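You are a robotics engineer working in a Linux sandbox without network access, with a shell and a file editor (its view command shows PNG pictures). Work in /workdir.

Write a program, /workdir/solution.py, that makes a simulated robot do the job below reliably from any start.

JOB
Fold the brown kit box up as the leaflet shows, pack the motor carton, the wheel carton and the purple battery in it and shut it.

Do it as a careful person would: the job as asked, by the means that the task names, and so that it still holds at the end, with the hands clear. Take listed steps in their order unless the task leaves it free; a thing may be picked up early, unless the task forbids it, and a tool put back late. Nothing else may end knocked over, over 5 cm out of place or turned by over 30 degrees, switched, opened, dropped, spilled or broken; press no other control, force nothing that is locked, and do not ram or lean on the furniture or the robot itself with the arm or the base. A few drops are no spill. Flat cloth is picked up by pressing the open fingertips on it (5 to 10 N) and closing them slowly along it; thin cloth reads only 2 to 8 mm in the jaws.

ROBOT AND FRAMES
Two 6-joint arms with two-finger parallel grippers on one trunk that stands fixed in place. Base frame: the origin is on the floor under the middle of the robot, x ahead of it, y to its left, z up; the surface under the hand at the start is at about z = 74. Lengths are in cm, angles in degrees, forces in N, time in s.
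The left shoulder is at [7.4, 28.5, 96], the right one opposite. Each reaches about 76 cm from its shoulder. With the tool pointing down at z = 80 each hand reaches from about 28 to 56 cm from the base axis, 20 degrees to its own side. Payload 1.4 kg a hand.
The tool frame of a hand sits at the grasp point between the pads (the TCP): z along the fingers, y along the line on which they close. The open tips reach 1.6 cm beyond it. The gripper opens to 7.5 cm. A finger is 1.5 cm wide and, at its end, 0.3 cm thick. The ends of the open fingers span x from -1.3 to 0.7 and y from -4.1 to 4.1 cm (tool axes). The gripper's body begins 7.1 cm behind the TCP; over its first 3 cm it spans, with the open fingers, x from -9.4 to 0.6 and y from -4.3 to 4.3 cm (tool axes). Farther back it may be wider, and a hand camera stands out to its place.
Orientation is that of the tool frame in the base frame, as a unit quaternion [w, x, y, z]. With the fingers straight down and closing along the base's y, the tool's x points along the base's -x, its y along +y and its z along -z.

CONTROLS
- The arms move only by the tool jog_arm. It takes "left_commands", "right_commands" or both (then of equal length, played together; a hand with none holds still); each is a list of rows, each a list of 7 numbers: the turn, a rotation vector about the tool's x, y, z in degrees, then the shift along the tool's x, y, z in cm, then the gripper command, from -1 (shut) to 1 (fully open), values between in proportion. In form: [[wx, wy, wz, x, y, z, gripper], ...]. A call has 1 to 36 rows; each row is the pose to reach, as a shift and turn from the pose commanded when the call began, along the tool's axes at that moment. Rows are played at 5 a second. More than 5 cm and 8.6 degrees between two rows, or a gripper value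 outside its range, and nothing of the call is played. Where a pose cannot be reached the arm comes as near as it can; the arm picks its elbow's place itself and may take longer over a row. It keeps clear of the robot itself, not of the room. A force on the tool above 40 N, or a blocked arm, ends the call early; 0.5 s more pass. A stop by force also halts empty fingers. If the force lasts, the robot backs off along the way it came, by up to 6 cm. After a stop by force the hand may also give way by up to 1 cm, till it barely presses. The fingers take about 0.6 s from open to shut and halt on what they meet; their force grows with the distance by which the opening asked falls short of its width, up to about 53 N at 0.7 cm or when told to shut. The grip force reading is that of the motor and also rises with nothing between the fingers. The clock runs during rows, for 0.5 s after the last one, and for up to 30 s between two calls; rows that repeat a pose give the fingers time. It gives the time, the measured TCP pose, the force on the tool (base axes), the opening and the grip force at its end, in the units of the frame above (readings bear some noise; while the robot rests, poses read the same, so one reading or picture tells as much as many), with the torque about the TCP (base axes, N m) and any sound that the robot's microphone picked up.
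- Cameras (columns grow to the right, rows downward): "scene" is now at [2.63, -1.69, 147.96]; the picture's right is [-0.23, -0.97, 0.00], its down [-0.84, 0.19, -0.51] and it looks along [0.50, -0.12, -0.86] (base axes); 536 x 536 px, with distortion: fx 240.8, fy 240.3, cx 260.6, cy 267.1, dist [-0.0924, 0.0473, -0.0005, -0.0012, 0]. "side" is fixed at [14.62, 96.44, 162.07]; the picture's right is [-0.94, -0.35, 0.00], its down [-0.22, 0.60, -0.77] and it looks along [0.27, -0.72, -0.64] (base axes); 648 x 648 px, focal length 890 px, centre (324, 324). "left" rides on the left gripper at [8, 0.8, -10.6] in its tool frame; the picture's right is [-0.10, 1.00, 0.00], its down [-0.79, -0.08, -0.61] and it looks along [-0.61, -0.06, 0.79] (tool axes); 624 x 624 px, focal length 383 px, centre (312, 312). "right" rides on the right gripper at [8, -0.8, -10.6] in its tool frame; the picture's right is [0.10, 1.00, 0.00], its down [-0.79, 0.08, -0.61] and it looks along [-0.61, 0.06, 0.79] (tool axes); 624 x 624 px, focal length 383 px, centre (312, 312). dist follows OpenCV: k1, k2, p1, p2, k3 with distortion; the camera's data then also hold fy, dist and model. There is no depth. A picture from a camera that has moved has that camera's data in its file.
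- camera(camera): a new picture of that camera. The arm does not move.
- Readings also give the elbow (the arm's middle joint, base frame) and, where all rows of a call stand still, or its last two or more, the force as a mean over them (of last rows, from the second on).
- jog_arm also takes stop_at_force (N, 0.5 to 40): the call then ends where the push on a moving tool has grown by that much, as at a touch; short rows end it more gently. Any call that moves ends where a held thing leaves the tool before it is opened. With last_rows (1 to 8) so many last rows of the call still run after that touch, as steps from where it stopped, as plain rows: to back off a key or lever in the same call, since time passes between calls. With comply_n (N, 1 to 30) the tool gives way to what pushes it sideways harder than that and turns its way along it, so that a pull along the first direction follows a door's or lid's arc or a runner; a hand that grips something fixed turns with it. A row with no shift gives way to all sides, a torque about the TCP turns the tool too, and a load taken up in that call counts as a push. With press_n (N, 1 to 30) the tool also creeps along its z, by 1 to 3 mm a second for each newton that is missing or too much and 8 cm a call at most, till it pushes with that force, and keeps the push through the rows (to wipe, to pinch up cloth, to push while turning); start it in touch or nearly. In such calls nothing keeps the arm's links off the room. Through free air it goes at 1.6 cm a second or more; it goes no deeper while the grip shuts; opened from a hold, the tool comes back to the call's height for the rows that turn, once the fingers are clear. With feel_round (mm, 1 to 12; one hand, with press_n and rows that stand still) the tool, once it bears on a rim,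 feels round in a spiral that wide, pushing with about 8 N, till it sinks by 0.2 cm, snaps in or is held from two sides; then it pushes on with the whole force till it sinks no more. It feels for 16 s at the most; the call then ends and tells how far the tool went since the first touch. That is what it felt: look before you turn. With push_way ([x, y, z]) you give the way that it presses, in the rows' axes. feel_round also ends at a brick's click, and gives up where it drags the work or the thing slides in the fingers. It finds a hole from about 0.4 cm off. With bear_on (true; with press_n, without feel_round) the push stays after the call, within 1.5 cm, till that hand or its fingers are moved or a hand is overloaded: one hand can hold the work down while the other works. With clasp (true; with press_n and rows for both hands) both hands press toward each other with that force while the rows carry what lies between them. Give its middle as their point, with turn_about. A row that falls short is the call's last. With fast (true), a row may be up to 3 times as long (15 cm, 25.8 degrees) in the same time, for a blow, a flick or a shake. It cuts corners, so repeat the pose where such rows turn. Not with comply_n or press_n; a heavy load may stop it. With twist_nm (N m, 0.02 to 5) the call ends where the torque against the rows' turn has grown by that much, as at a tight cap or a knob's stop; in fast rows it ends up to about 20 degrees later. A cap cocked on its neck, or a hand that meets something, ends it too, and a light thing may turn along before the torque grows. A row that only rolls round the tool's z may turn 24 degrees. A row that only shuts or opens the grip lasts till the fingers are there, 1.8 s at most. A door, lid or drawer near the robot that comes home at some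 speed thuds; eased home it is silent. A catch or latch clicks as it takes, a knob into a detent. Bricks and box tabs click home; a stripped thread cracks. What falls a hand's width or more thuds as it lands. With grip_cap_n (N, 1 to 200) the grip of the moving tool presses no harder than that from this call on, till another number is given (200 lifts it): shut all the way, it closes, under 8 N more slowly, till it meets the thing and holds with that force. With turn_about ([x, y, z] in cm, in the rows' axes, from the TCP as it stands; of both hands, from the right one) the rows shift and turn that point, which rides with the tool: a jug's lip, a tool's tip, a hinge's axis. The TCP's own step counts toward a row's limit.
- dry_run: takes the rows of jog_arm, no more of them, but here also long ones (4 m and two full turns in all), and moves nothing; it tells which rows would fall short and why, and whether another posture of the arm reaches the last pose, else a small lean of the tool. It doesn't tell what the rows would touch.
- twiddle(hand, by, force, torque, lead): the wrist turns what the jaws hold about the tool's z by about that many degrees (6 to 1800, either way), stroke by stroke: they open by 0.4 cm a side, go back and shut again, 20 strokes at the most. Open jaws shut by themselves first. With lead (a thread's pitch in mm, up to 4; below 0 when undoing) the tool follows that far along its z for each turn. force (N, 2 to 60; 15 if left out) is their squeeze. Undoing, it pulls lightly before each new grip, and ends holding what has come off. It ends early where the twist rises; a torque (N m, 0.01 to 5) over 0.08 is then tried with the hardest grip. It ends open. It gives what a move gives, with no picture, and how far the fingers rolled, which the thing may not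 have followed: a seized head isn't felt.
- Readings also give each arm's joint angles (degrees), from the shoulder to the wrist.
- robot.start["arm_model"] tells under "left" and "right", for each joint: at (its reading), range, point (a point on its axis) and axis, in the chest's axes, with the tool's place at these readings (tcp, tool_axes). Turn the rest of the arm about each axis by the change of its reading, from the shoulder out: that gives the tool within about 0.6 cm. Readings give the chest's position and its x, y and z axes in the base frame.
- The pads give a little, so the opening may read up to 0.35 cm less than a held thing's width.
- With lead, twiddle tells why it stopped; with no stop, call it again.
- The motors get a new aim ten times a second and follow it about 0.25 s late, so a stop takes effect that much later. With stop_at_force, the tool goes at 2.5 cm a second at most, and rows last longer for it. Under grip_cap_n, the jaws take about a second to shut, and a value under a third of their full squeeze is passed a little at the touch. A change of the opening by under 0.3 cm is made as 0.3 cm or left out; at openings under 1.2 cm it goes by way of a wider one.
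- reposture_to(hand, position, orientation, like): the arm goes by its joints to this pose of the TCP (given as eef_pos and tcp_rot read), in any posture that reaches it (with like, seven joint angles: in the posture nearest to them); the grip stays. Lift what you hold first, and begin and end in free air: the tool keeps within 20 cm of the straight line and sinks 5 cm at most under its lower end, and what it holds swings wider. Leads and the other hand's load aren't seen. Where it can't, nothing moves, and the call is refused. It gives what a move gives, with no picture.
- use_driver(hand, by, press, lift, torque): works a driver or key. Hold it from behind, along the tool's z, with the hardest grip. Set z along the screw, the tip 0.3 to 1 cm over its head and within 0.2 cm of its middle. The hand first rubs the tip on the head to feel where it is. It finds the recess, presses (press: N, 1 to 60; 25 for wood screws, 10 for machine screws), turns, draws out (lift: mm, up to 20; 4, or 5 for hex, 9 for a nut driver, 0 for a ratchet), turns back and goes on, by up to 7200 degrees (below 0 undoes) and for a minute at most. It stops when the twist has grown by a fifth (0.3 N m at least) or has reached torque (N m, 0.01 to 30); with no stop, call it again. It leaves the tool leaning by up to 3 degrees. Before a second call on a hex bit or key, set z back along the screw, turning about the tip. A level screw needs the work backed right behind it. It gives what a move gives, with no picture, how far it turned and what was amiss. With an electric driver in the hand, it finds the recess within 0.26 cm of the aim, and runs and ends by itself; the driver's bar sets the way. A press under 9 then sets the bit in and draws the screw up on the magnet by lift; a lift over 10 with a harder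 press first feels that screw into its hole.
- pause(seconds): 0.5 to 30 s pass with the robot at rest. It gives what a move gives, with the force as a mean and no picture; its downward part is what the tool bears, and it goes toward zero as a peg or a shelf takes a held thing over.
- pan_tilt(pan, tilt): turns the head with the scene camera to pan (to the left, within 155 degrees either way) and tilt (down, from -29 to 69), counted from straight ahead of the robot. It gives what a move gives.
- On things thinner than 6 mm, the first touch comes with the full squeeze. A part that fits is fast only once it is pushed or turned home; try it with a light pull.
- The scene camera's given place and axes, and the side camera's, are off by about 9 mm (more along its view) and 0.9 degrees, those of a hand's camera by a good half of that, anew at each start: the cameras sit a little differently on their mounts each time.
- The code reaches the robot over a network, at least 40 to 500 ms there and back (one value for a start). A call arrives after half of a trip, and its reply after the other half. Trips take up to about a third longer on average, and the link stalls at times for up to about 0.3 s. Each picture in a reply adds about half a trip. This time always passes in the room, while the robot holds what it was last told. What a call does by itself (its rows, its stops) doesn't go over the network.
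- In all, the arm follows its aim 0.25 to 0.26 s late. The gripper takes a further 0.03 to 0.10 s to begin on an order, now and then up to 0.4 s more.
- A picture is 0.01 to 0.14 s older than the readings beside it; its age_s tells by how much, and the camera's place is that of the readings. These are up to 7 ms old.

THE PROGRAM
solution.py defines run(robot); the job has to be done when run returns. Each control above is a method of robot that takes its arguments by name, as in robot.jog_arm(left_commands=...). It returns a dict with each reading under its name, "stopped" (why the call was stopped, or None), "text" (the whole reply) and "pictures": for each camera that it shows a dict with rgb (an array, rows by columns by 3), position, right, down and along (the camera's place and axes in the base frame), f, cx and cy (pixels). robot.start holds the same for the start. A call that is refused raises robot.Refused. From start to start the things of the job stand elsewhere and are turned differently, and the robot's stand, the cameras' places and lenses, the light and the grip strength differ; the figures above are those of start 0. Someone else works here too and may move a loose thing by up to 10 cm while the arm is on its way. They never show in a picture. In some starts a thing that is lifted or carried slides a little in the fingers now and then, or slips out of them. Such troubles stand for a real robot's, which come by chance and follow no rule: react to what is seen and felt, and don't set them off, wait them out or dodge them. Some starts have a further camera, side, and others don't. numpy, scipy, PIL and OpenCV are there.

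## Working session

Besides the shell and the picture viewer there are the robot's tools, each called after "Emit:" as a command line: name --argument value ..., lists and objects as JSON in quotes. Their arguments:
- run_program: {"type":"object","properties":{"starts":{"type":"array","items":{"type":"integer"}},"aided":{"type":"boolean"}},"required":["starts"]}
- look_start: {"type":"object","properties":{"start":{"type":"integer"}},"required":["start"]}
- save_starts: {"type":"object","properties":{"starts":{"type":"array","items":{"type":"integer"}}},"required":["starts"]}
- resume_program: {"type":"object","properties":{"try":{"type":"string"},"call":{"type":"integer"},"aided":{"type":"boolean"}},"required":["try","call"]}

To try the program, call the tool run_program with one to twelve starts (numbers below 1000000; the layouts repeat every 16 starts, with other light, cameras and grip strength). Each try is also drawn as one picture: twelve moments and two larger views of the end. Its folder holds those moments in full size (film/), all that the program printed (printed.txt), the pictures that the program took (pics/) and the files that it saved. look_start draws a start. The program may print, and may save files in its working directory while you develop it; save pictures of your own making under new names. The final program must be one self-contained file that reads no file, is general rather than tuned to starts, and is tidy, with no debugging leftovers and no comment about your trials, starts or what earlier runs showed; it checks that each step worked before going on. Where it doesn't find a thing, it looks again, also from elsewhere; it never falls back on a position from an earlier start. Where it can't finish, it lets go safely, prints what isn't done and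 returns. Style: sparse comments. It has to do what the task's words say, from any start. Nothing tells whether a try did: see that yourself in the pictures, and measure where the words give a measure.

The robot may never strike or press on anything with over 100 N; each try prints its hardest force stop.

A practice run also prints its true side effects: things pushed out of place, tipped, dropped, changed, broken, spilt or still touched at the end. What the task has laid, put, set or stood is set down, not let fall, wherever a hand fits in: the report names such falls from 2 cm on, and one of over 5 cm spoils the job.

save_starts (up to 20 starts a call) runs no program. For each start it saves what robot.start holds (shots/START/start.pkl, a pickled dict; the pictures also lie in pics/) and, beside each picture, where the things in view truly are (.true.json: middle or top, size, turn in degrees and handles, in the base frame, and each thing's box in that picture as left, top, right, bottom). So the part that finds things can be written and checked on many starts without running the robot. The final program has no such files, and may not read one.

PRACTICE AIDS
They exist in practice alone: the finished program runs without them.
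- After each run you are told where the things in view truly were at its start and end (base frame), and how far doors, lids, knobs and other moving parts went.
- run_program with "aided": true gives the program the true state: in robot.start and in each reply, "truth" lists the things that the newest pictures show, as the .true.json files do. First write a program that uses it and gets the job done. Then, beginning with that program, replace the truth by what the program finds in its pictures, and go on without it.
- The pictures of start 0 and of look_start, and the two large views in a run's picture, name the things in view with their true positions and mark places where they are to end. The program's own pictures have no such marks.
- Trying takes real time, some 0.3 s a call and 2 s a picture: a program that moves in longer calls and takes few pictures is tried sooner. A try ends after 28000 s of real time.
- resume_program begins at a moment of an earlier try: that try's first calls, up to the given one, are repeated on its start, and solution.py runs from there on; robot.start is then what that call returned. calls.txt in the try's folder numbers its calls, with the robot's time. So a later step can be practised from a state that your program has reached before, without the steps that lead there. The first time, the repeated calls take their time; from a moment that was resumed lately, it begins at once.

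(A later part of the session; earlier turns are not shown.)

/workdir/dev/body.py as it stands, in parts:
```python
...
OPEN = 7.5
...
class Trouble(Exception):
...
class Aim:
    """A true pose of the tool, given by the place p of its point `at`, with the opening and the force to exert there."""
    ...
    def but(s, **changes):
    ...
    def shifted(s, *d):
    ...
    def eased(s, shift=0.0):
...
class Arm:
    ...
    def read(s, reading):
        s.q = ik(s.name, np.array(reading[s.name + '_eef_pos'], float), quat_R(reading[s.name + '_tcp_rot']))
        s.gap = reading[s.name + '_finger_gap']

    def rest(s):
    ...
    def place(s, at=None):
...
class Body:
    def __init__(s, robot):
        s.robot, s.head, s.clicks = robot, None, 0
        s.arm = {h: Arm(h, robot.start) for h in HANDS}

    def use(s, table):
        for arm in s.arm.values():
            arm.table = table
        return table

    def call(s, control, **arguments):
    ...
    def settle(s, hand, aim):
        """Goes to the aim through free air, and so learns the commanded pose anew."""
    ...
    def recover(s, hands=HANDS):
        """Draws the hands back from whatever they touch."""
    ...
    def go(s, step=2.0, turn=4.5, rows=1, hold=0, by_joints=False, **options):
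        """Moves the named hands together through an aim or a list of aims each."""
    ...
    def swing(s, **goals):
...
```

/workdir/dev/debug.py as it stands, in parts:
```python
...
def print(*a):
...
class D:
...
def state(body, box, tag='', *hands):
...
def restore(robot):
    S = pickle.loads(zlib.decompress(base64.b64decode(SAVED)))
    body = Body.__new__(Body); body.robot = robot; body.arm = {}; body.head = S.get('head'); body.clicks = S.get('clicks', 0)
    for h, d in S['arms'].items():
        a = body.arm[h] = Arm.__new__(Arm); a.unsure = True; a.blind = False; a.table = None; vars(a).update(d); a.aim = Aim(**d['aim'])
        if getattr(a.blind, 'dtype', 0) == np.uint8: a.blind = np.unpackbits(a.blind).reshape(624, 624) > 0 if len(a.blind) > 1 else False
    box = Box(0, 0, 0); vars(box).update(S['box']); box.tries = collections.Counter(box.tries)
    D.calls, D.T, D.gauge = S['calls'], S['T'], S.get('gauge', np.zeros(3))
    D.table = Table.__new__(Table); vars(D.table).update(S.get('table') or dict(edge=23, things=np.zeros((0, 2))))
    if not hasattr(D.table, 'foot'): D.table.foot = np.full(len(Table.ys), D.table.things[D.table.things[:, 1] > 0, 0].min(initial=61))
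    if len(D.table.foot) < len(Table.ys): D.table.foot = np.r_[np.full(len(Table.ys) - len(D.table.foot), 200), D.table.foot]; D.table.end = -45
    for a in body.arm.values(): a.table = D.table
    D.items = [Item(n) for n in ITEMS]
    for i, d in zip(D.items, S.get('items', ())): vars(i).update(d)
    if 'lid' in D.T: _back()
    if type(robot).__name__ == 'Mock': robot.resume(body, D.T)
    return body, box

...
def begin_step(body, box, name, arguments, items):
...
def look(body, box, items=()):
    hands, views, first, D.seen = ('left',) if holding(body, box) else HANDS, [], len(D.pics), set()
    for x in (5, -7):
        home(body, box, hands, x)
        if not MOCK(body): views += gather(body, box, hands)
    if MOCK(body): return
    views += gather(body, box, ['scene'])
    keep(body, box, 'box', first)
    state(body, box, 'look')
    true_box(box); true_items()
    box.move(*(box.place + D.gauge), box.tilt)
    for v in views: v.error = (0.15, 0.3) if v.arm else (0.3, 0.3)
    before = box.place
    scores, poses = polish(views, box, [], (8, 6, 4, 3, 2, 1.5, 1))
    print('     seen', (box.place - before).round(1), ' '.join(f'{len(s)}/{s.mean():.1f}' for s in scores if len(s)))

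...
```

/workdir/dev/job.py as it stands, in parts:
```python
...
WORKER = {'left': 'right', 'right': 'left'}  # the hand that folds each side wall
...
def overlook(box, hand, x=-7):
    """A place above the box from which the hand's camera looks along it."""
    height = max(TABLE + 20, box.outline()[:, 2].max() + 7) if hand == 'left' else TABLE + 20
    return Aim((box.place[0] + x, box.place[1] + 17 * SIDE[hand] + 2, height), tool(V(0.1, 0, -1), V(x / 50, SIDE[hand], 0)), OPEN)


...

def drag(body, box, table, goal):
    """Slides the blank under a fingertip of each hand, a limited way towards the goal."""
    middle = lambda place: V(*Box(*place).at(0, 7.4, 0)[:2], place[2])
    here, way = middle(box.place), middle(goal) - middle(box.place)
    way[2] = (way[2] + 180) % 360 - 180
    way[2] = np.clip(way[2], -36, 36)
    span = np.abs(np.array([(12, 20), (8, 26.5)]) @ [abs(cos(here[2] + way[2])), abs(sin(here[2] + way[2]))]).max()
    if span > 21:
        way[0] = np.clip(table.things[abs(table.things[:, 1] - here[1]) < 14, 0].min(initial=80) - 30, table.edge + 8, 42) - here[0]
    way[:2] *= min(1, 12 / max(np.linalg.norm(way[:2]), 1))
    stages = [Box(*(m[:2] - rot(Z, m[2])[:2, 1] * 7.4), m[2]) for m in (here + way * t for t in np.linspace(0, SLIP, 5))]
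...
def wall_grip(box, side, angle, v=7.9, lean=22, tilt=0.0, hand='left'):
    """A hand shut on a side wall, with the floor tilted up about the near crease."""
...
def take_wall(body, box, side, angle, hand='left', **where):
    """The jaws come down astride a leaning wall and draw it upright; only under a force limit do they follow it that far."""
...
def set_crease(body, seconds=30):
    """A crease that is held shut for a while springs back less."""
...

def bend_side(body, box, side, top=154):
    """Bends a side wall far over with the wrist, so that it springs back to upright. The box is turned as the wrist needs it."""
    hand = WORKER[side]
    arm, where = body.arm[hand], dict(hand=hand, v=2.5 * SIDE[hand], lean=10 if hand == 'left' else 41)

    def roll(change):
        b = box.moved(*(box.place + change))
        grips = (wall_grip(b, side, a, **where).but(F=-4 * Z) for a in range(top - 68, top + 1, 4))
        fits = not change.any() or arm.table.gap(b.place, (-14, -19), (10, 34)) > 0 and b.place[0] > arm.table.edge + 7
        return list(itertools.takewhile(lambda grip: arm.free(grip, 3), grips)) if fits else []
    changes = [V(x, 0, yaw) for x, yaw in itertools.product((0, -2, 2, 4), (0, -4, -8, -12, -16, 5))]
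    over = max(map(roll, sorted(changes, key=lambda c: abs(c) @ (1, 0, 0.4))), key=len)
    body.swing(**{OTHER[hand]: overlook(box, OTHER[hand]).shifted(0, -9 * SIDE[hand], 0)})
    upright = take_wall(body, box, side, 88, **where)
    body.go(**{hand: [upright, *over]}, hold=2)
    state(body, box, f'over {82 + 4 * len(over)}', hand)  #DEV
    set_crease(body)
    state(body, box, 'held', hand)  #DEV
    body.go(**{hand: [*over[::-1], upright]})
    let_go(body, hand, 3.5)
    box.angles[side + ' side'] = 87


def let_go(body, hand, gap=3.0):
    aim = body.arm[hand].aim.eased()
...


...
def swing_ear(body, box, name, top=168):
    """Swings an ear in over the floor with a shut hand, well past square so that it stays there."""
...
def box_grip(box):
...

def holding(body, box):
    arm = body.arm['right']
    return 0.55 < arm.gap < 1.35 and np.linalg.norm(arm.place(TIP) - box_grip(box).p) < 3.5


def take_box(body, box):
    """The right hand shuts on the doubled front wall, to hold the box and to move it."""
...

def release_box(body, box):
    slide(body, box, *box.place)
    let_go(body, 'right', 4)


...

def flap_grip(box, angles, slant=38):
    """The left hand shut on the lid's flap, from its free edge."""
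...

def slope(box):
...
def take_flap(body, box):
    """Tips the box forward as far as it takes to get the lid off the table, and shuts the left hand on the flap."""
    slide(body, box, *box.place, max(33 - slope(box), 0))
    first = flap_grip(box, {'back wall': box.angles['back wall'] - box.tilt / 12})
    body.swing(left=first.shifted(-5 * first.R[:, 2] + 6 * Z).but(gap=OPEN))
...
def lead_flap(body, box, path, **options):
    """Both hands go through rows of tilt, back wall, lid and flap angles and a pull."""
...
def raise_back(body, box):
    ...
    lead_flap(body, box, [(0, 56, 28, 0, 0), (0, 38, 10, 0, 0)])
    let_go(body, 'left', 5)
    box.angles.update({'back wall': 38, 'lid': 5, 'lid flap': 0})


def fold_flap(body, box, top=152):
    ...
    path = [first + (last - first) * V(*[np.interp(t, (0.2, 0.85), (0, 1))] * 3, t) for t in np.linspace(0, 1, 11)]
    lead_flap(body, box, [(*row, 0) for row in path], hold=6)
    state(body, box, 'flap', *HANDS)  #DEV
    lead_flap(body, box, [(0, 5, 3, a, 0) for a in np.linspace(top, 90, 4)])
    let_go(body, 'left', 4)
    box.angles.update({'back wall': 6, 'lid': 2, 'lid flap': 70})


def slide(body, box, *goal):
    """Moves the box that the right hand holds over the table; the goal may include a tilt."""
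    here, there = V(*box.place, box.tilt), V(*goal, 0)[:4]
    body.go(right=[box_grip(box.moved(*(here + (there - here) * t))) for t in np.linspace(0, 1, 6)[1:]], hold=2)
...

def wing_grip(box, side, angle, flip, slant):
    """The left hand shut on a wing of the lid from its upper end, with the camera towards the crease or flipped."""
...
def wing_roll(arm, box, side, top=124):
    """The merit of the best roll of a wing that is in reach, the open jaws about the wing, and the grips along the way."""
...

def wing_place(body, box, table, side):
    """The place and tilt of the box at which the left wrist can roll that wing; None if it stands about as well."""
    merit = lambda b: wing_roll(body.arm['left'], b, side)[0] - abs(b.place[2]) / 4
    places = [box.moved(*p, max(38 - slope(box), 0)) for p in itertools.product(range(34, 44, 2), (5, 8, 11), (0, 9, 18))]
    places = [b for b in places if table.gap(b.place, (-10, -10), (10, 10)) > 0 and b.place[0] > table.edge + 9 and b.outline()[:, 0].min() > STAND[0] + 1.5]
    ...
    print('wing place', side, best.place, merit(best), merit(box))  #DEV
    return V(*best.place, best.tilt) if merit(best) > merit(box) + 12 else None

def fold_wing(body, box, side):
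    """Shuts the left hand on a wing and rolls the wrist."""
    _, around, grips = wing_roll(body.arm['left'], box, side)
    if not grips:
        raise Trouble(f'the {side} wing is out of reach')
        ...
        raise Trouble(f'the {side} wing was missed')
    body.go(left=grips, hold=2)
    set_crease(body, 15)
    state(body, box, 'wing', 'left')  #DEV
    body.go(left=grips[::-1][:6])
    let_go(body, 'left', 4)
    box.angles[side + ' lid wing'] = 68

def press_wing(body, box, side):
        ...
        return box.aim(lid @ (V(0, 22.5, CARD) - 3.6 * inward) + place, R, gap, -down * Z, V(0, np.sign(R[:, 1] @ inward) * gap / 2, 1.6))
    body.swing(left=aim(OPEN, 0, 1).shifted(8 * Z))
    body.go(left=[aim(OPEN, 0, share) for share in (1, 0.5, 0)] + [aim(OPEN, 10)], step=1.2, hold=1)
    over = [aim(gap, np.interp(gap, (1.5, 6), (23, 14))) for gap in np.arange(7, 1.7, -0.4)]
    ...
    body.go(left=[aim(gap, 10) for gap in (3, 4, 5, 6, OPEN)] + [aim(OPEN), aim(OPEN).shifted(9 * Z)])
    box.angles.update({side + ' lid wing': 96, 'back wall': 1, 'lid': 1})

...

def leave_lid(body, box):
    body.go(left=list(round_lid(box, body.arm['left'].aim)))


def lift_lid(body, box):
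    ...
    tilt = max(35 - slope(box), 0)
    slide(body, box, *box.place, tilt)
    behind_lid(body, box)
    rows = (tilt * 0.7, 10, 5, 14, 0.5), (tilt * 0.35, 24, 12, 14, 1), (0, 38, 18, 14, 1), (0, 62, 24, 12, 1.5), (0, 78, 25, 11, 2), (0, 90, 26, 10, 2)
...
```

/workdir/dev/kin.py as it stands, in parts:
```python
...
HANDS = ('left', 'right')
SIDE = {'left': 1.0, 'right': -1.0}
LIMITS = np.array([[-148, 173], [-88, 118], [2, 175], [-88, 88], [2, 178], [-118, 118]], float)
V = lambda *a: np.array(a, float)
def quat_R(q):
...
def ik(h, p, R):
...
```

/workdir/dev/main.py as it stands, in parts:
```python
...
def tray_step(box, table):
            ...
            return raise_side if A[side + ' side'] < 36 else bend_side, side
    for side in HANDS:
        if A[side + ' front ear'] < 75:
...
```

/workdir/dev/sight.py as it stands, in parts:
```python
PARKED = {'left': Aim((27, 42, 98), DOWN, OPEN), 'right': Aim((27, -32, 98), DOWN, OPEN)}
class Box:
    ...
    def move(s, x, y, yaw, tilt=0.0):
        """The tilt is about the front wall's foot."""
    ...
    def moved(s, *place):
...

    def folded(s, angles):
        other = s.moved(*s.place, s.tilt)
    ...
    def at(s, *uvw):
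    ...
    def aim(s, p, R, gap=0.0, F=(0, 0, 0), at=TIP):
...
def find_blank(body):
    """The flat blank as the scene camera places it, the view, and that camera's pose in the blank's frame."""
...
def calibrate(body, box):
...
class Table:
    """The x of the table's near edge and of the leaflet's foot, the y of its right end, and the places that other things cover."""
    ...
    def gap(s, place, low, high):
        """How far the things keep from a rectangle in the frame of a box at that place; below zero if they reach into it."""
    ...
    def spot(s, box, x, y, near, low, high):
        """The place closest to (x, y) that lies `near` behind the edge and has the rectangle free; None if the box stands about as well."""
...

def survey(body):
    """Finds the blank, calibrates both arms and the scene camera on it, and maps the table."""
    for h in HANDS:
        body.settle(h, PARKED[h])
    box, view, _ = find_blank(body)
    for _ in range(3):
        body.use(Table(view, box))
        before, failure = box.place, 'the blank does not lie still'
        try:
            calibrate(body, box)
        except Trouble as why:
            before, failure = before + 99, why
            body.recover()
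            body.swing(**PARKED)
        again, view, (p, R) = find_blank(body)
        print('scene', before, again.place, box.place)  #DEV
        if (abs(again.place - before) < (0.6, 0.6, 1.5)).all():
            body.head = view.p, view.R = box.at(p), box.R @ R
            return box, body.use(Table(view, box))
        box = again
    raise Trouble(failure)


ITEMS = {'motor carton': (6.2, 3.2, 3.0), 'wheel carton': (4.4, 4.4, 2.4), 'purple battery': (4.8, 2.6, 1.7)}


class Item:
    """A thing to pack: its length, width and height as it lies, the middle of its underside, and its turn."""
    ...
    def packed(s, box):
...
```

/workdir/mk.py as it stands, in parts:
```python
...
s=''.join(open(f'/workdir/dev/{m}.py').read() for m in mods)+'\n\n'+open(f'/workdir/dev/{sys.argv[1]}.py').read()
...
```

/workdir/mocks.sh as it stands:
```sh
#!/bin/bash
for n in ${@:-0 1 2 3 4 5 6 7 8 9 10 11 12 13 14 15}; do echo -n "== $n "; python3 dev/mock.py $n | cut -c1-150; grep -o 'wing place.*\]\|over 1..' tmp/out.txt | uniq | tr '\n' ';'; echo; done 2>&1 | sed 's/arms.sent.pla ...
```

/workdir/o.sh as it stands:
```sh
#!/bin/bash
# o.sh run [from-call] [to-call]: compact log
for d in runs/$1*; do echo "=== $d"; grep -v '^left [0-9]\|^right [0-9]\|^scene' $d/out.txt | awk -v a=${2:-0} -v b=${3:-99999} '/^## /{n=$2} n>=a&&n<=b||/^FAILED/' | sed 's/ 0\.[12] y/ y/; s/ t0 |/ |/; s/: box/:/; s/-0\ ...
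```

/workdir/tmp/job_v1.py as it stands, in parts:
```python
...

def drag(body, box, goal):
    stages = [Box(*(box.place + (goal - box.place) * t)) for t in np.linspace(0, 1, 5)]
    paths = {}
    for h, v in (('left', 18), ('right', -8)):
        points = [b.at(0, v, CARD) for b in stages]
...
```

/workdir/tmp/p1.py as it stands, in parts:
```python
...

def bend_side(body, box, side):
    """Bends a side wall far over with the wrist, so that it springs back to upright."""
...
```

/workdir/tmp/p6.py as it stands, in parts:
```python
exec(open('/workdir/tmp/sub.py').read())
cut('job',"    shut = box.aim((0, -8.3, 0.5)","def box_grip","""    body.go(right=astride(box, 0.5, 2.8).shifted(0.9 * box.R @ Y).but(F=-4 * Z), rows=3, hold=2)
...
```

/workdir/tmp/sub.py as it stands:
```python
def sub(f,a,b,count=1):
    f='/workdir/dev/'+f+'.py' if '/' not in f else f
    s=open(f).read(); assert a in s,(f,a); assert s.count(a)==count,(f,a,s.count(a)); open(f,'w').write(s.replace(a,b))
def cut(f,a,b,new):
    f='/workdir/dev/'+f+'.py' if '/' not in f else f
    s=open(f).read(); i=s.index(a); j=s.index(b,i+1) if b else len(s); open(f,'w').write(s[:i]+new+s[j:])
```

```bash
cd /workdir && cp -r dev tmp/dev_116 && cat > tmp/p7.py <<'E'
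exec(open('/workdir/tmp/sub.py').read())
sub('kin',"[-88, 118], [2, 175]","[-88, 118], [35, 175]")
sub('body',"""        s.q = ik(s.name, np.array(reading[s.name + '_eef_pos'], float), quat_R(reading[s.name + '_tcp_rot']))
""","""        q = ik(s.name, np.array(reading[s.name + '_eef_pos'], float), quat_R(reading[s.name + '_tcp_rot']))
        s.q = np.delete(reading[s.name + '_joint angles'], 2) if q is None else q
""")
cut('sight','def survey(body)','ITEMS = ','''def survey(body):
    """Finds the blank and draws it to where it will be folded; there it serves to calibrate the arms and the cameras."""
    for h in HANDS:
        body.settle(h, PARKED[h])
    for _ in range(12):
        box, view, _ = find_blank(body)
        body.use(Table(view, box))
        before, goal = box.place, tray_place(body, box)
        print('scene', before, goal)  #DEV
        try:
            if goal is not None and off(box, goal, 3, 9):
                drag(body, box, goal)
            else:
                calibrate(body, box)
                again, view, (p, R) = find_blank(body)
                if not off(again, before, 0.8, 1.5):
                    body.head = view.p, view.R = box.at(p), box.R @ R
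                    body.use(Table(view, box))
                    return box
        except Trouble as why:
            print(f'survey: {why}')
            body.recover()
        body.swing(**PARKED)
    raise Trouble('the flat box could not be brought into reach and measured')


''')
sub('body',"""    def use(s, table):
        for arm in s.arm.values():
            arm.table = table
        return table
""","""    def use(s, table):
        s.table = table
        for arm in s.arm.values():
            arm.table = table
""")
sub('body',"s.robot, s.head, s.clicks = robot, None, 0","s.robot, s.head, s.table, s.clicks = robot, None, None, 0")
sub('debug',"""        for a in body.arm.values(): a.table = D.table
    else:
        box, D.table = survey(body)""","""        body.use(D.table)
    else:
        box = survey(body); D.table = body.table""")
sub('debug',"    for a in body.arm.values(): a.table = D.table\n    D.items","    body.use(D.table)\n    D.items")
sub('debug',"('left',) if holding(body, box) else HANDS, []","HANDS, []")
sub('job',"def drag(body, box, table, goal):\n    \"\"\"Slides the blank under a fingertip of each hand, a limited way towards the goal.\"\"\"\n","def drag(body, box, goal):\n    \"\"\"Slides the blank under a fingertip of each hand, a limited way towards the goal.\"\"\"\n    table = body.table\n")
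sub('job',"Aim((box.place[0] + x, box.place[1]","Aim((min(box.place[0] + x, 47 + 2 * SIDE[hand]), box.place[1]")
sub('job',"def bend_side(body, box, side, top=154):","def bend_side(body, box, side):")
sub('job',"""    hand = WORKER[side]
    arm, where = body.arm[hand], dict""","""    hand, top = WORKER[side], 152 + 2 * SIDE[side]
    arm, where = body.arm[hand], dict""")
sub('job',"for a in range(top - 68, top + 1, 4))","for a in np.arange(top - 64, top + 1, 4))")
sub('job',"f'over {82 + 4 * len(over)}'","f'over {top - 68 + 4 * len(over):.0f}'")
sub('job',"arm.table.gap(b.place, (-14, -19), (10, 34)) > 0 and b.place[0] > arm.table.edge + 7","body.table.gap(b.place, (-14, -19), (10, 34)) > 0 and b.place[0] > body.table.edge + 7")
sub('job',"def let_go(body, hand, gap=3.0):",'''def tow(body, box, goal):
    """Moves the box by its far wall."""
    where = dict(v=2.5, lean=15)
    take_wall(body, box, 'right', 88, **where)
    body.go(left=[wall_grip(b, 'right', 88, **where) for b in box.way_to(goal)], hold=2)
    box.move(*goal)
    let_go(body, 'left')


def let_go(body, hand, gap=3.0):''')
sub('sight',"    def folded(s, angles):",'''    def way_to(s, goal):
        here = V(*s.place, s.tilt)
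        return [s.moved(*(here + (V(*goal, 0)[:4] - here) * t)) for t in np.linspace(0, 1, 6)[1:]]

    def folded(s, angles):''')
cut('job','def holding(','def flap_grip','''def take_box(body, box, goal=None):
    """The right hand shuts on the doubled front wall, to hold the box and to move it to the goal."""
    grip = box_grip(box)
    body.swing(right=grip.eased(7 * Z).but(gap=4))
    body.go(right=grip.eased().but(gap=4), step=1.2)
    body.go(right=grip, hold=4, grip_cap_n=200)
    state(body, box, 'taken', 'right')  #DEV
    if not 0.55 < body.arm['right'].gap < 1.35 or np.linalg.norm(body.arm['right'].place() - grip.p) > 2.5:
        raise Trouble('the front wall was missed')
    if goal is not None:
        slide(body, box, *goal)


def slide(body, box, *goal):
    """Moves the box that the right hand holds over the table; the goal may include a tilt."""
    body.go(right=[box_grip(b) for b in box.way_to(goal)], hold=2)
    box.move(*goal)


def release_box(body, box):
    if box.tilt:
        slide(body, box, *box.place)
    let_go(body, 'right', 4)


def move_box(body, box, goal):
    take_box(body, box, goal)
    release_box(body, box)


def lid_place(body, box):
    return body.table.spot(box, 39, 10, 13.5, (-12, -14), (14, 34))


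def fold_back_ears(body, box):
    take_box(body, box, lid_place(body, box))
    for side in HANDS:
        if box.angles[side + ' back ear'] < 78:
            swing_ear(body, box, side + ' back ear')
    release_box(body, box)


''')
cut('job','def slide(body, box, *goal):\n    """Moves the box that the right hand holds over the table; the goal may include a tilt."""\n    here','def wing_grip','')
sub('job',"""    slide(body, box, *box.place, max(33 - slope(box), 0))
    first =""","""    take_box(body, box, lid_place(body, box))
    slide(body, box, *box.place, max(33 - slope(box), 0))
    first =""")
sub('job',"    let_go(body, 'left', 5)\n","    let_go(body, 'left', 5)\n    release_box(body, box)\n")
sub('job',"""    lead_flap(body, box, [(*row, 0) for row in path], hold=6)
""","""    lead_flap(body, box, [(*row, 0) for row in path], hold=2)
    set_crease(body, 15)
""")
sub('job',"""    let_go(body, 'left', 4)
    box.angles.update({'back wall': 6, 'lid': 2, 'lid flap': 70})""","""    let_go(body, 'left', 4)
    release_box(body, box)
    box.angles.update({'back wall': 6, 'lid': 2, 'lid flap': 78})""")
sub('job',"def wing_place(body, box, table, side):","def wing_place(body, box, side):")
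sub('job',"    merit = lambda b: wing_roll(body.arm['left'], b, side)[0] - abs(b.place[2]) / 4\n","    table = body.table\n    merit = lambda b: wing_roll(body.arm['left'], b, side)[0] - abs(b.place - box.place) @ (0.5, 0.2, 0.25)\n")
sub('job',"if merit(best) > merit(box) + 12 else None","if merit(best) > merit(box) + 3 else None")
sub('job',"""    _, around, grips = wing_roll(body.arm['left'], box, side)
""","""    take_box(body, box, wing_place(body, box, side))
    _, around, grips = wing_roll(body.arm['left'], box, side)
""")
sub('job',"""    body.go(left=grips, hold=2)
    set_crease(body, 15)
    state(body, box, 'wing', 'left')  #DEV
    body.go(left=grips[::-1][:6])
    let_go(body, 'left', 4)
""","""    body.go(left=grips, right=box_grip(box).but(F=-13 * Z), hold=2)
    set_crease(body, 15)
    state(body, box, 'wing', *HANDS)  #DEV
    body.go(left=grips[::-1][:6])
    let_go(body, 'left', 4)
    release_box(body, box)
""")
sub('job',"""    body.swing(left=aim(OPEN, 0, 1).shifted(8 * Z))
""","""    take_box(body, box, lid_place(body, box))
    body.swing(left=aim(OPEN, 0, 1).shifted(8 * Z))
""")
sub('job',"    box.angles.update({side + ' lid wing': 96,","    release_box(body, box)\n    box.angles.update({side + ' lid wing': 96,")
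sub('job',"""    slide(body, box, *box.place, tilt)
""","""    take_box(body, box, lid_place(body, box))
    slide(body, box, *box.place, tilt)
""")
sub('job',"""    leave_lid(body, box)
    box.angles.update({'back wall': 38, 'lid': 6})""","""    leave_lid(body, box)
    release_box(body, box)
    box.angles.update({'back wall': 38, 'lid': 6})""")
open('/workdir/dev/main.py','w').write('''

def off(box, goal, reach, turn):
    d = box.place - goal[:3]
    return np.hypot(*d[:2]) > reach or abs((d[2] + 180) % 360 - 180) > turn


def shut(box):
    return slope(box) > 172 and box.angles['back wall'] > 80


def tray_place(body, box):
    """Where the blank should lie for the next fold, with room for the hands; None if it lies well."""
    near, far = box.angles['left side'], box.angles['right side']
    room = (-14, -20 if min(near, far) < 72 else -22.5), (np.interp(far, (35, 50, 75), (17, 15.5, 13.2)), 34)
    return body.table.spot(box, 38.5, 12, 8 if far < 72 and near < 12 else 13.5, *room)


def tray_step(body, box):
    """The next step while the front wall is not rolled over."""
    A, goal = box.angles, tray_place(body, box)
    if goal is not None:
        return tow if A['right side'] > 72 else drag, goal
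    for side, start in (('right', start_far_side), ('left', start_near_side)):
        if A[side + ' side'] < 12:
            return start,
        if A[side + ' side'] < 86 - 3 * box.tries['bend side ' + side] and A[side + ' front ear'] < 45:
            return raise_side if A[side + ' side'] < 36 else bend_side, side
    for side in HANDS:
        if A[side + ' front ear'] < 78:
            return fold_front_ear, side
    return (start_front,) if A['front wall'] < 9 else (roll_front,)


def lid_step(body, box):
    """The next step till the lid is ready to be shut."""
    A = box.angles
    if min(A['left back ear'], A['right back ear']) < 78:
        return fold_back_ears,
    if body.clicks < 2 and box.tries['lock front'] < 2:
        return lock_front,
    for side in HANDS:
        if A[side + ' lid wing'] < 50:
            return (raise_back,) if slope(box) < 25 and A['lid flap'] < 30 else (fold_wing, side)
    if A['lid flap'] < 58:
        return fold_flap,
    for side in HANDS:
        if A[side + ' lid wing'] < 89.5:
            return press_wing, side
    if slope(box) < 28:
        return lift_lid,


def packing_step(body, box, items):
    goal = body.table.spot(box, 38, 7, 11, (-12, -14), (14, 30))
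    if goal is not None:
        return move_box, goal
    for item in items:
        if not item.packed(box):
            return pack, item
    return shut_lid,


def next_step(body, box, items):
    if box.angles['inner wall'] < 85:
        return tray_step(body, box)
    if body.clicks < 2 and box.tries['lock front'] < 2:
        return lock_front,
    if not shut(box):
        return lid_step(body, box) or packing_step(body, box, items)


def work(body):
    box = survey(body)
    items = [Item(name) for name in ITEMS]
    proceed(body, box, items)


def proceed(body, box, items):
    while step := next_step(body, box, items):
        action, *arguments = step
        name = ' '.join([action.__name__.replace('_', ' ')] + [str(a) for a in arguments if isinstance(a, (str, Item))])
        box.tries[name] += 1
        if box.tries[name] > (8 if action in (drag, tow, move_box, start_far_side) else 5):
            raise Trouble(f'could not {name}')
        if begin_step(body, box, name, arguments, items): return  #DEV
        try:
            action(body, box, *arguments)
        except Trouble as why:
            print(f'{name}: {why}')
            body.recover()
            box.move(*box.place)
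        look(body, box, items)
'''.replace("""    if body.clicks < 2 and box.tries['lock front'] < 2:
        return lock_front,
    for side in HANDS:""","    for side in HANDS:"))
for e in ('e54','e55','e57'): sub(e,'D.table, ','')
E
python3 tmp/p7.py; ./mk.py e54; ./mocks.sh
```

```text
== 0 mock ok 798
over 150;over 154;wing place left [40. 11.  0.];wing place right [40.  5. 18.];
== 1 mock ok 846
over 150;over 154;wing place left [40. 11.  0.];wing place right [40.  5. 18.];
== 2 mock ok 808
over 150;over 154;wing place left [40. 11.  0.];wing place right [36.  5. 18.];
== 3 mock ok 748
over 150;over 154;wing place left [38. 11.  0.];wing place right [38.  5. 18.];
== 4 mock ok 783
over 150;over 154;wing place left [38. 11.  0.];wing place right [38.  5. 18.];
== 5 mock ok 809
over 150;over 154;wing place left [42. 11.  0.];wing place right [42.  5. 18.];
== 6 mock ok 830
over 150;over 154;wing place left [42. 11.  0.];wing place right [42.  5. 18.];
== 7 mock ok 777
over 150;over 154;wing place left [38. 11.  0.];wing place right [38.  5. 18.];
== 8 mock ok 839
over 150;over 154;wing place left [34. 11.  0.];wing place right [34.  5. 18.];
== 9 mock ok 805
over 150;over 154;wing place left [36. 11.  0.];wing place right [34.  5. 18.];
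== 10 mock ok 768
over 150;over 154;wing place left [38. 11.  0.];wing place right [38.  5. 18.];
== 11 mock ok 778
over 150;over 154;wing place left [38. 11.  0.];wing place right [38.  5. 18.];
== 12 mock ok 772
over 150;over 154;wing place left [38. 11.  0.];wing place right [38.  5. 18.];
== 13 mock ok 798
over 150;over 154;wing place left [38. 11.  0.];wing place right [38.  5. 18.];
== 14 mock ok 824
over 150;over 154;wing place left [42. 11.  0.];wing place right [42.  5. 18.];
== 15 mock ok 841
over 150;over 154;wing place left [38. 11.  0.];wing place right [38.  5. 18.];
```

```bash
cd /workdir && ./mk.py e54 116_start11 231
```

```text
resume 116_start11 231
```

Emit:
resume_program --try "116_start11" --call 231 --aided true

```text
start 11: the program ran to its end; ended at 1007 s after 204 calls; force stops 0; side effects: none; picture: runs/117_start11/film.png
truly, at the start (base frame, cm): brown kit box middle [38.7, 5.2, 74.1], turned 9.0 degrees; motor carton middle [48.6, -21.8, 75.9], turned -85.0 degrees; brown kit box inside top [38.7, 5.4, 74.3], turned 9.0 degrees; wheel carton middle [41.2, -22.2, 75.6], turned -85.0 degrees; purple battery middle [33.7, -22.6, 75.2], turned -90.0 degrees; blue parts tray middle [41.2, -22.2, 74.6], turned -87.0 degrees; brown kit box inner wall middle [41.3, -11.1, 74.1], turned to 0.0 degrees (shut 90.0, open 0.0); brown kit box left side middle [27.3, 3.4, 74.1], turned to 0.0 degrees (shut 90.0, open 0.0); brown kit box left front ear middle [29.0, -7.7, 74.1], turned to -0.0 degrees (shut 90.0, open 0.0); brown kit box wall top middle [40.9, -8.4, 74.1], turned to -0.0 degrees (shut 90.0, open 0.0); brown kit box front wall middle [40.4, -5.7, 74.1], turned to -0.0 degrees (shut 90.0, open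 0.0); brown kit box left back ear middle [25.6, 14.3, 74.1], turned to 0.0 degrees (shut 90.0, open 0.0); brown kit box back wall middle [37.0, 16.2, 74.1], turned to -0.0 degrees (shut 90.0, open 0.0); brown kit box right front ear middle [51.9, -4.1, 74.1], turned to -0.0 degrees (shut 90.0, open 0.0); brown kit box left lid wing middle [24.9, 25.3, 74.1], turned to 0.0 degrees (shut 90.0, open 0.0); brown kit box right side middle [50.1, 7.0, 74.1], turned to 0.0 degrees (shut 90.0, open 0.0)
truly, at the end (base frame, cm): brown kit box middle [39.7, 10.7, 74.1], turned 1.0 degrees; motor carton middle [48.6, -21.8, 75.9], turned -85.0 degrees; brown kit box inside top [39.7, 10.9, 74.3], turned 1.0 degrees; wheel carton middle [41.2, -22.2, 75.6], turned -85.0 degrees; purple battery middle [33.7, -22.6, 75.2], turned -90.0 degrees; brown kit box wall top middle [39.9, 2.4, 79.0], turned to 85.1 degrees (shut 90.0, open 0.0); brown kit box left front ear middle [33.7, 2.2, 76.6], turned to 89.6 degrees (shut 90.0, open 0.0); brown kit box left lid wing middle [29.4, 32.4, 75.7], turned to 54.9 degrees (shut 90.0, open 0.0); brown kit box front wall middle [39.9, 2.1, 76.6], turned to 89.4 degrees (shut 90.0, open 0.0); brown kit box inner wall middle [39.9, 2.8, 76.6], turned to 94.0 degrees (shut 90.0, open 0.0); brown kit box left back ear middle [33.0, 18.9, 76.6], turned to 89.9 degrees (shut 90.0, open 0.0); brown kit box lid middle [39.2, 32.4, 74.2], turned to -0.7 degrees (shut 90.0, open 0.0); brown kit box lid flap middle [38.9, 40.4, 76.1], turned to 91.8 degrees (shut 90.0, open 0.0); brown kit box back wall middle [39.4, 21.8, 74.2], turned to 0.5 degrees (shut 90.0, open 0.0); brown kit box left side middle [30.5, 10.5, 76.6], turned to 89.0 degrees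 (shut 90.0, open 0.0); brown kit box right front ear middle [46.2, 2.6, 76.5], turned to 89.6 degrees (shut 90.0, open 0.0)
truly, parts that move: brown kit box inner wall turns from 90 (shut) to 0 (open) degrees: 0 at the start, 0 to 109.9 on the way, 94 at the end; brown kit box left side turns from 90 (shut) to 0 (open) degrees: 0 at the start, 0 to 147.8 on the way, 89 at the end; brown kit box left front ear turns from 90 (shut) to 0 (open) degrees: -0 at the start, -27.8 to 169.5 on the way, 89.6 at the end; brown kit box wall top turns from 90 (shut) to 0 (open) degrees: -0 at the start, -0 to 98.4 on the way, 85.1 at the end; brown kit box front wall turns from 90 (shut) to 0 (open) degrees: -0 at the start, -0.1 to 90.7 on the way, 89.4 at the end; brown kit box left back ear turns from 90 (shut) to 0 (open) degrees: 0 at the start, -27.8 to 169.3 on the way, 89.9 at the end; brown kit box back wall turns from 90 (shut) to 0 (open) degrees: -0 at the start, -3.1 to 35.2 on the way, 0.5 at the end; brown kit box right front ear turns from 90 (shut) to 0 (open) degrees: -0 at the start, -53.1 to 172 on the way, 89.6 at the end
```

```bash
cd /workdir; ./o.sh 117 | grep -v 'seen\|landed\|again\|^ *File\|~~' | cut -c1-220
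```

```text
=== runs/117_start11
## 231 fold back ears
[234 501s] taken: -0.1 0.1 y0 | LBE -13 RBE -11 | r 0.8,-8.2,1.1 e -0.2,0.1,-0.1 F -0,-0,-2 g 0.9/53
[237 510s] ear: 0 0.1 y-1 | LBE 169 | l -7.9,4.7,1.8 e -0.6,0.3,-0.2 F -1,-1,-1 g 0/41
[241 522s] ear: 0 0.1 y-1 | LBE 91 RBE 172 | l 7.9,4.6,2.4 e 0.7,0.2,0.4 F 1,-1,-2 g 0/42
[251 536s] look: 0 0.1 y-1 | LBE 91 RBE 91
## 251 raise back
[254 545s] taken: -0.1 0.1 y-0 | LBE 91 RBE 91 | r 0.9,-8.3,1.1 e -0.1,0,-0.1 F 0,-0,-3 g 0.9/53
[258 559s] pinched: -0.3 0.1 -0.2 y1 t32 |  | l 0,30.9,-1.2 e 0,-0.1,-0.2 F -1,0,0 g 0.2/53 | r 0.7,-8.3,1.1 e -0.3,0,-0.1 F -1,0,1 g 0.9/53
[259 564s] up: 0.2 -0.1 y1 t1 | BW 90 LID 17 FLAP -9 | l 0.7,3.4,21.8 e 0.7,0.1,0.5 F -1,-1,3 g 0.2/53 | r 1.0,-8.4,1.2 e 0,-0.1,0 F 0,-0,-4 g 0.9/53
[270 582s] look: 0 0.1 y-0 | BW 34 LID 5 LBE 91 RBE 91
## 270 fold wing left
wing place left [40. 11.  0.] 122.97175172279707 119.0
[273 593s] taken: -0.1 0.2 y0 | LBE 90 RBE 91 | r 0.9,-8.1,1.1 e -0.1,0.2,-0.1 F 0,-0,-4 g 0.9/53
[278 604s] pinched -1.0 12: -0.5 0.7 y2 | BW 34 LID 5 RBE 91 | l -11.2,22.2,10.6 e -0.2,-0.1,-0.2 F 0,0,1 g 0.2/53
[281 629s] wing: 1.0 0.6 2.9 y9 t15 | BW 14 LID -28 FLAP -17 LBE 90 LLW 98 | l -9.5,22.2,10.5 e -2.1,1.0,-1.8 F 7,2,9 g 0.3/53 | r 3.7,-7.1,3.0 e 2.7,1.2,1.8 F -1,1,-16 g 0.9/53
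[292 650s] look: 1.2 1.1 y-0 | WT 89 IW 90 BW 29 LID -18 FLAP -6 LBE 90 LLW 57 RBE 90
## 292 raise back
[295 659s] taken: -0.1 0.1 y0 | WT 89 BW 29 LBE 90 LLW 57 RBE 90 | r 0.9,-8.3,1.0 e -0.1,0,-0.2 F -0,-0,-2 g 0.9/53
[299 673s] pinched: -0.2 0 -0.1 y0 t21 | WT 89 BW 28 LID -18 FLAP -6 LLW 57 | l 0.1,30.1,4.7 e 0.1,-0.2,-0.4 F -1,1,0 g 0.2/53 | r 0.9,-8.3,1.1 e -0.1,0,-0.1 F -0,-0,-1 g 0.9/53
[300 678s] up: -0.1 0 y0 | WT 89 IW 91 BW 90 LID 17 FLAP -10 LLW 57 | l 0.6,3.4,21.7 e 0.6,0,0.4 F -1,-1,2 g 0.2/53 | r 0.9,-8.4,1.0 e -0.1,-0.1,-0.2 F 0,0,-4 g 0.9/53
[311 697s] look: 0 0.1 y0 | WT 88 IW 91 BW 37 LBE 90 LLW 57 RBE 90
## 311 fold wing right
wing place right [42.  5. 18.] 117.66577530993446 0
[314 708s] taken: -0.2 0.3 y0 | WT 88 LBE 90 LLW 57 RBE 90 | r 1.0,-8.2,1.3 e 0,0.1,0.1 F -0,-0,-3 g 0.9/52
[319 719s] pinched 1.0 12: -0.1 0.7 y1 t2 | WT 88 BW 36 RBE 90 | l 10.6,22.4,10.0 e -0.4,-0.1,-0.6 F -0,1,1 g 0.2/53
[322 745s] wing: 0 0.7 0.4 y-0 t3 | WT 89 BW 36 RBE 90 RLW 123 | l 7.4,21.3,11.8 e 0,-0.1,-0.3 F -1,1,1 g 0.2/53 | r 1.3,-7.8,1.5 e 0.3,0.5,0.3 F -1,-1,-11 g 0.9/53
[334 765s] look: 0 0 y-0 | IW 91 BW 35 LID -3 LBE 90 LLW 57 RBE 90 RLW 68
## 334 fold flap
[337 774s] taken: 0 0.2 y-0 | BW 35 LID -3 LLW 57 RBE 90 | r 1.0,-8.3,1.2 e 0,0,0 F 0,0,-3 g 0.9/53
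[342 789s] pinched: 0.1 -0.2 0 y1 | BW 35 LID -3 LLW 57 RLW 68 | l -0.2,27.4,12.1 e -0.2,0,-0.2 F 1,-1,-0 g 0.2/53 | r 1.2,-8.5,1.5 e 0.2,-0.2,0.3 F -0,0,-3 g 0.9/53
[344 812s] flap: 0.3 -0.1 y-1 | BW 8 FLAP 154 LLW 57 RLW 68 | l 0.4,28.0,3.1 e 0.4,-0.3,-0.2 F 1,1,1 g 0.2/53 | r 1.1,-8.4,1.3 e 0.1,-0.1,0.1 F -0,0,-3 g 0.9/53
[355 830s] look: 0.1 0.2 y-0 | BW 9 LID -3 FLAP 92 LBE 90 LLW 57 RBE 90 RLW 68
## 355 press wing left
[358 839s] taken: -0.1 0.1 y0 | BW 9 LBE 90 LLW 57 RBE 90 | r 0.9,-8.4,1.1 e -0.1,-0.1,-0.1 F -0,-0,-1 g 0.9/53
[361 851s] pressed: -0.2 0.1 y0 | FLAP 92 LLW 55 | l -4.3,22.3,0.3 e -0.7,-0.2,0 F 0,0,-11 g 1.7/0
[371 866s] look: -0.2 0.1 y0 | FLAP 92 LBE 90 LLW 55 RBE 90 RLW 68
## 371 press wing left
[374 875s] taken: -0.2 0.2 y0 | LBE 90 LLW 55 RBE 90 | r 0.9,-8.3,1.2 e -0.1,0,0 F 0,-0,-3 g 0.9/53
[377 886s] pressed: -0.2 0.2 y1 | FLAP 92 LLW 55 | l -4.3,22.3,0.4 e -0.7,-0.2,0.1 F 0,0,-11 g 1.8/0
[387 901s] look: -0.2 0.2 y0 | FLAP 92 LBE 90 LLW 55 RBE 90 RLW 68
## 387 press wing left
[390 910s] taken: -0.1 0.1 y1 | LBE 90 LLW 55 RBE 90 | r 1.1,-8.3,1.2 e 0.1,0,0 F -1,-0,-1 g 0.9/53
[393 921s] pressed: -0.2 0.1 y1 | FLAP 92 LLW 55 | l -4.3,22.2,0.4 e -0.7,-0.3,0.1 F 0,0,-11 g 1.8/0
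[403 936s] look: -0.2 0.1 y1 | FLAP 92 LBE 90 LLW 55 RBE 90 RLW 68
## 403 press wing left
[406 945s] taken: -0.2 0.1 y0 | LBE 90 LLW 55 RBE 90 | r 1.1,-8.3,1.2 e 0.1,0,0 F -0,-0,-2 g 0.9/53
[409 956s] pressed: -0.2 0.1 y0 | FLAP 92 LLW 55 | l -4.3,22.3,0.3 e -0.7,-0.2,0 F 1,0,-11 g 1.7/0
[419 971s] look: -0.2 0.1 y0 | FLAP 92 LBE 90 LLW 55 RBE 90 RLW 68
## 419 press wing left
[422 980s] taken: -0.1 0 y-0 | LBE 90 LLW 55 RBE 90 | r 0.9,-8.4,0.9 e -0.1,-0.1,-0.3 F -0,-0,-1 g 0.9/53
[425 991s] pressed: -0.2 0 y1 | FLAP 92 LLW 55 | l -4.3,22.3,0.3 e -0.7,-0.2,0 F 0,0,-11 g 1.7/0
[435 1006s] look: -0.2 0 y-0 | FLAP 92 LBE 90 LLW 55 RBE 90 RLW 68
FAILED could not press wing left ['exp:1923', 'proceed:1737']
[435 1006s] at failure: -0.1 0 y-0 | FLAP 92 LBE 90 LLW 55 RBE 90 RLW 68 | l -6.6,19.1,20.2 e 0,0,0.2 F 0,0,-1 g 7.5/0 | r -7.0,-14.7,20.2 e 0.3,0.2,0.2 F 0,-0,-3 g 7.4/0
```

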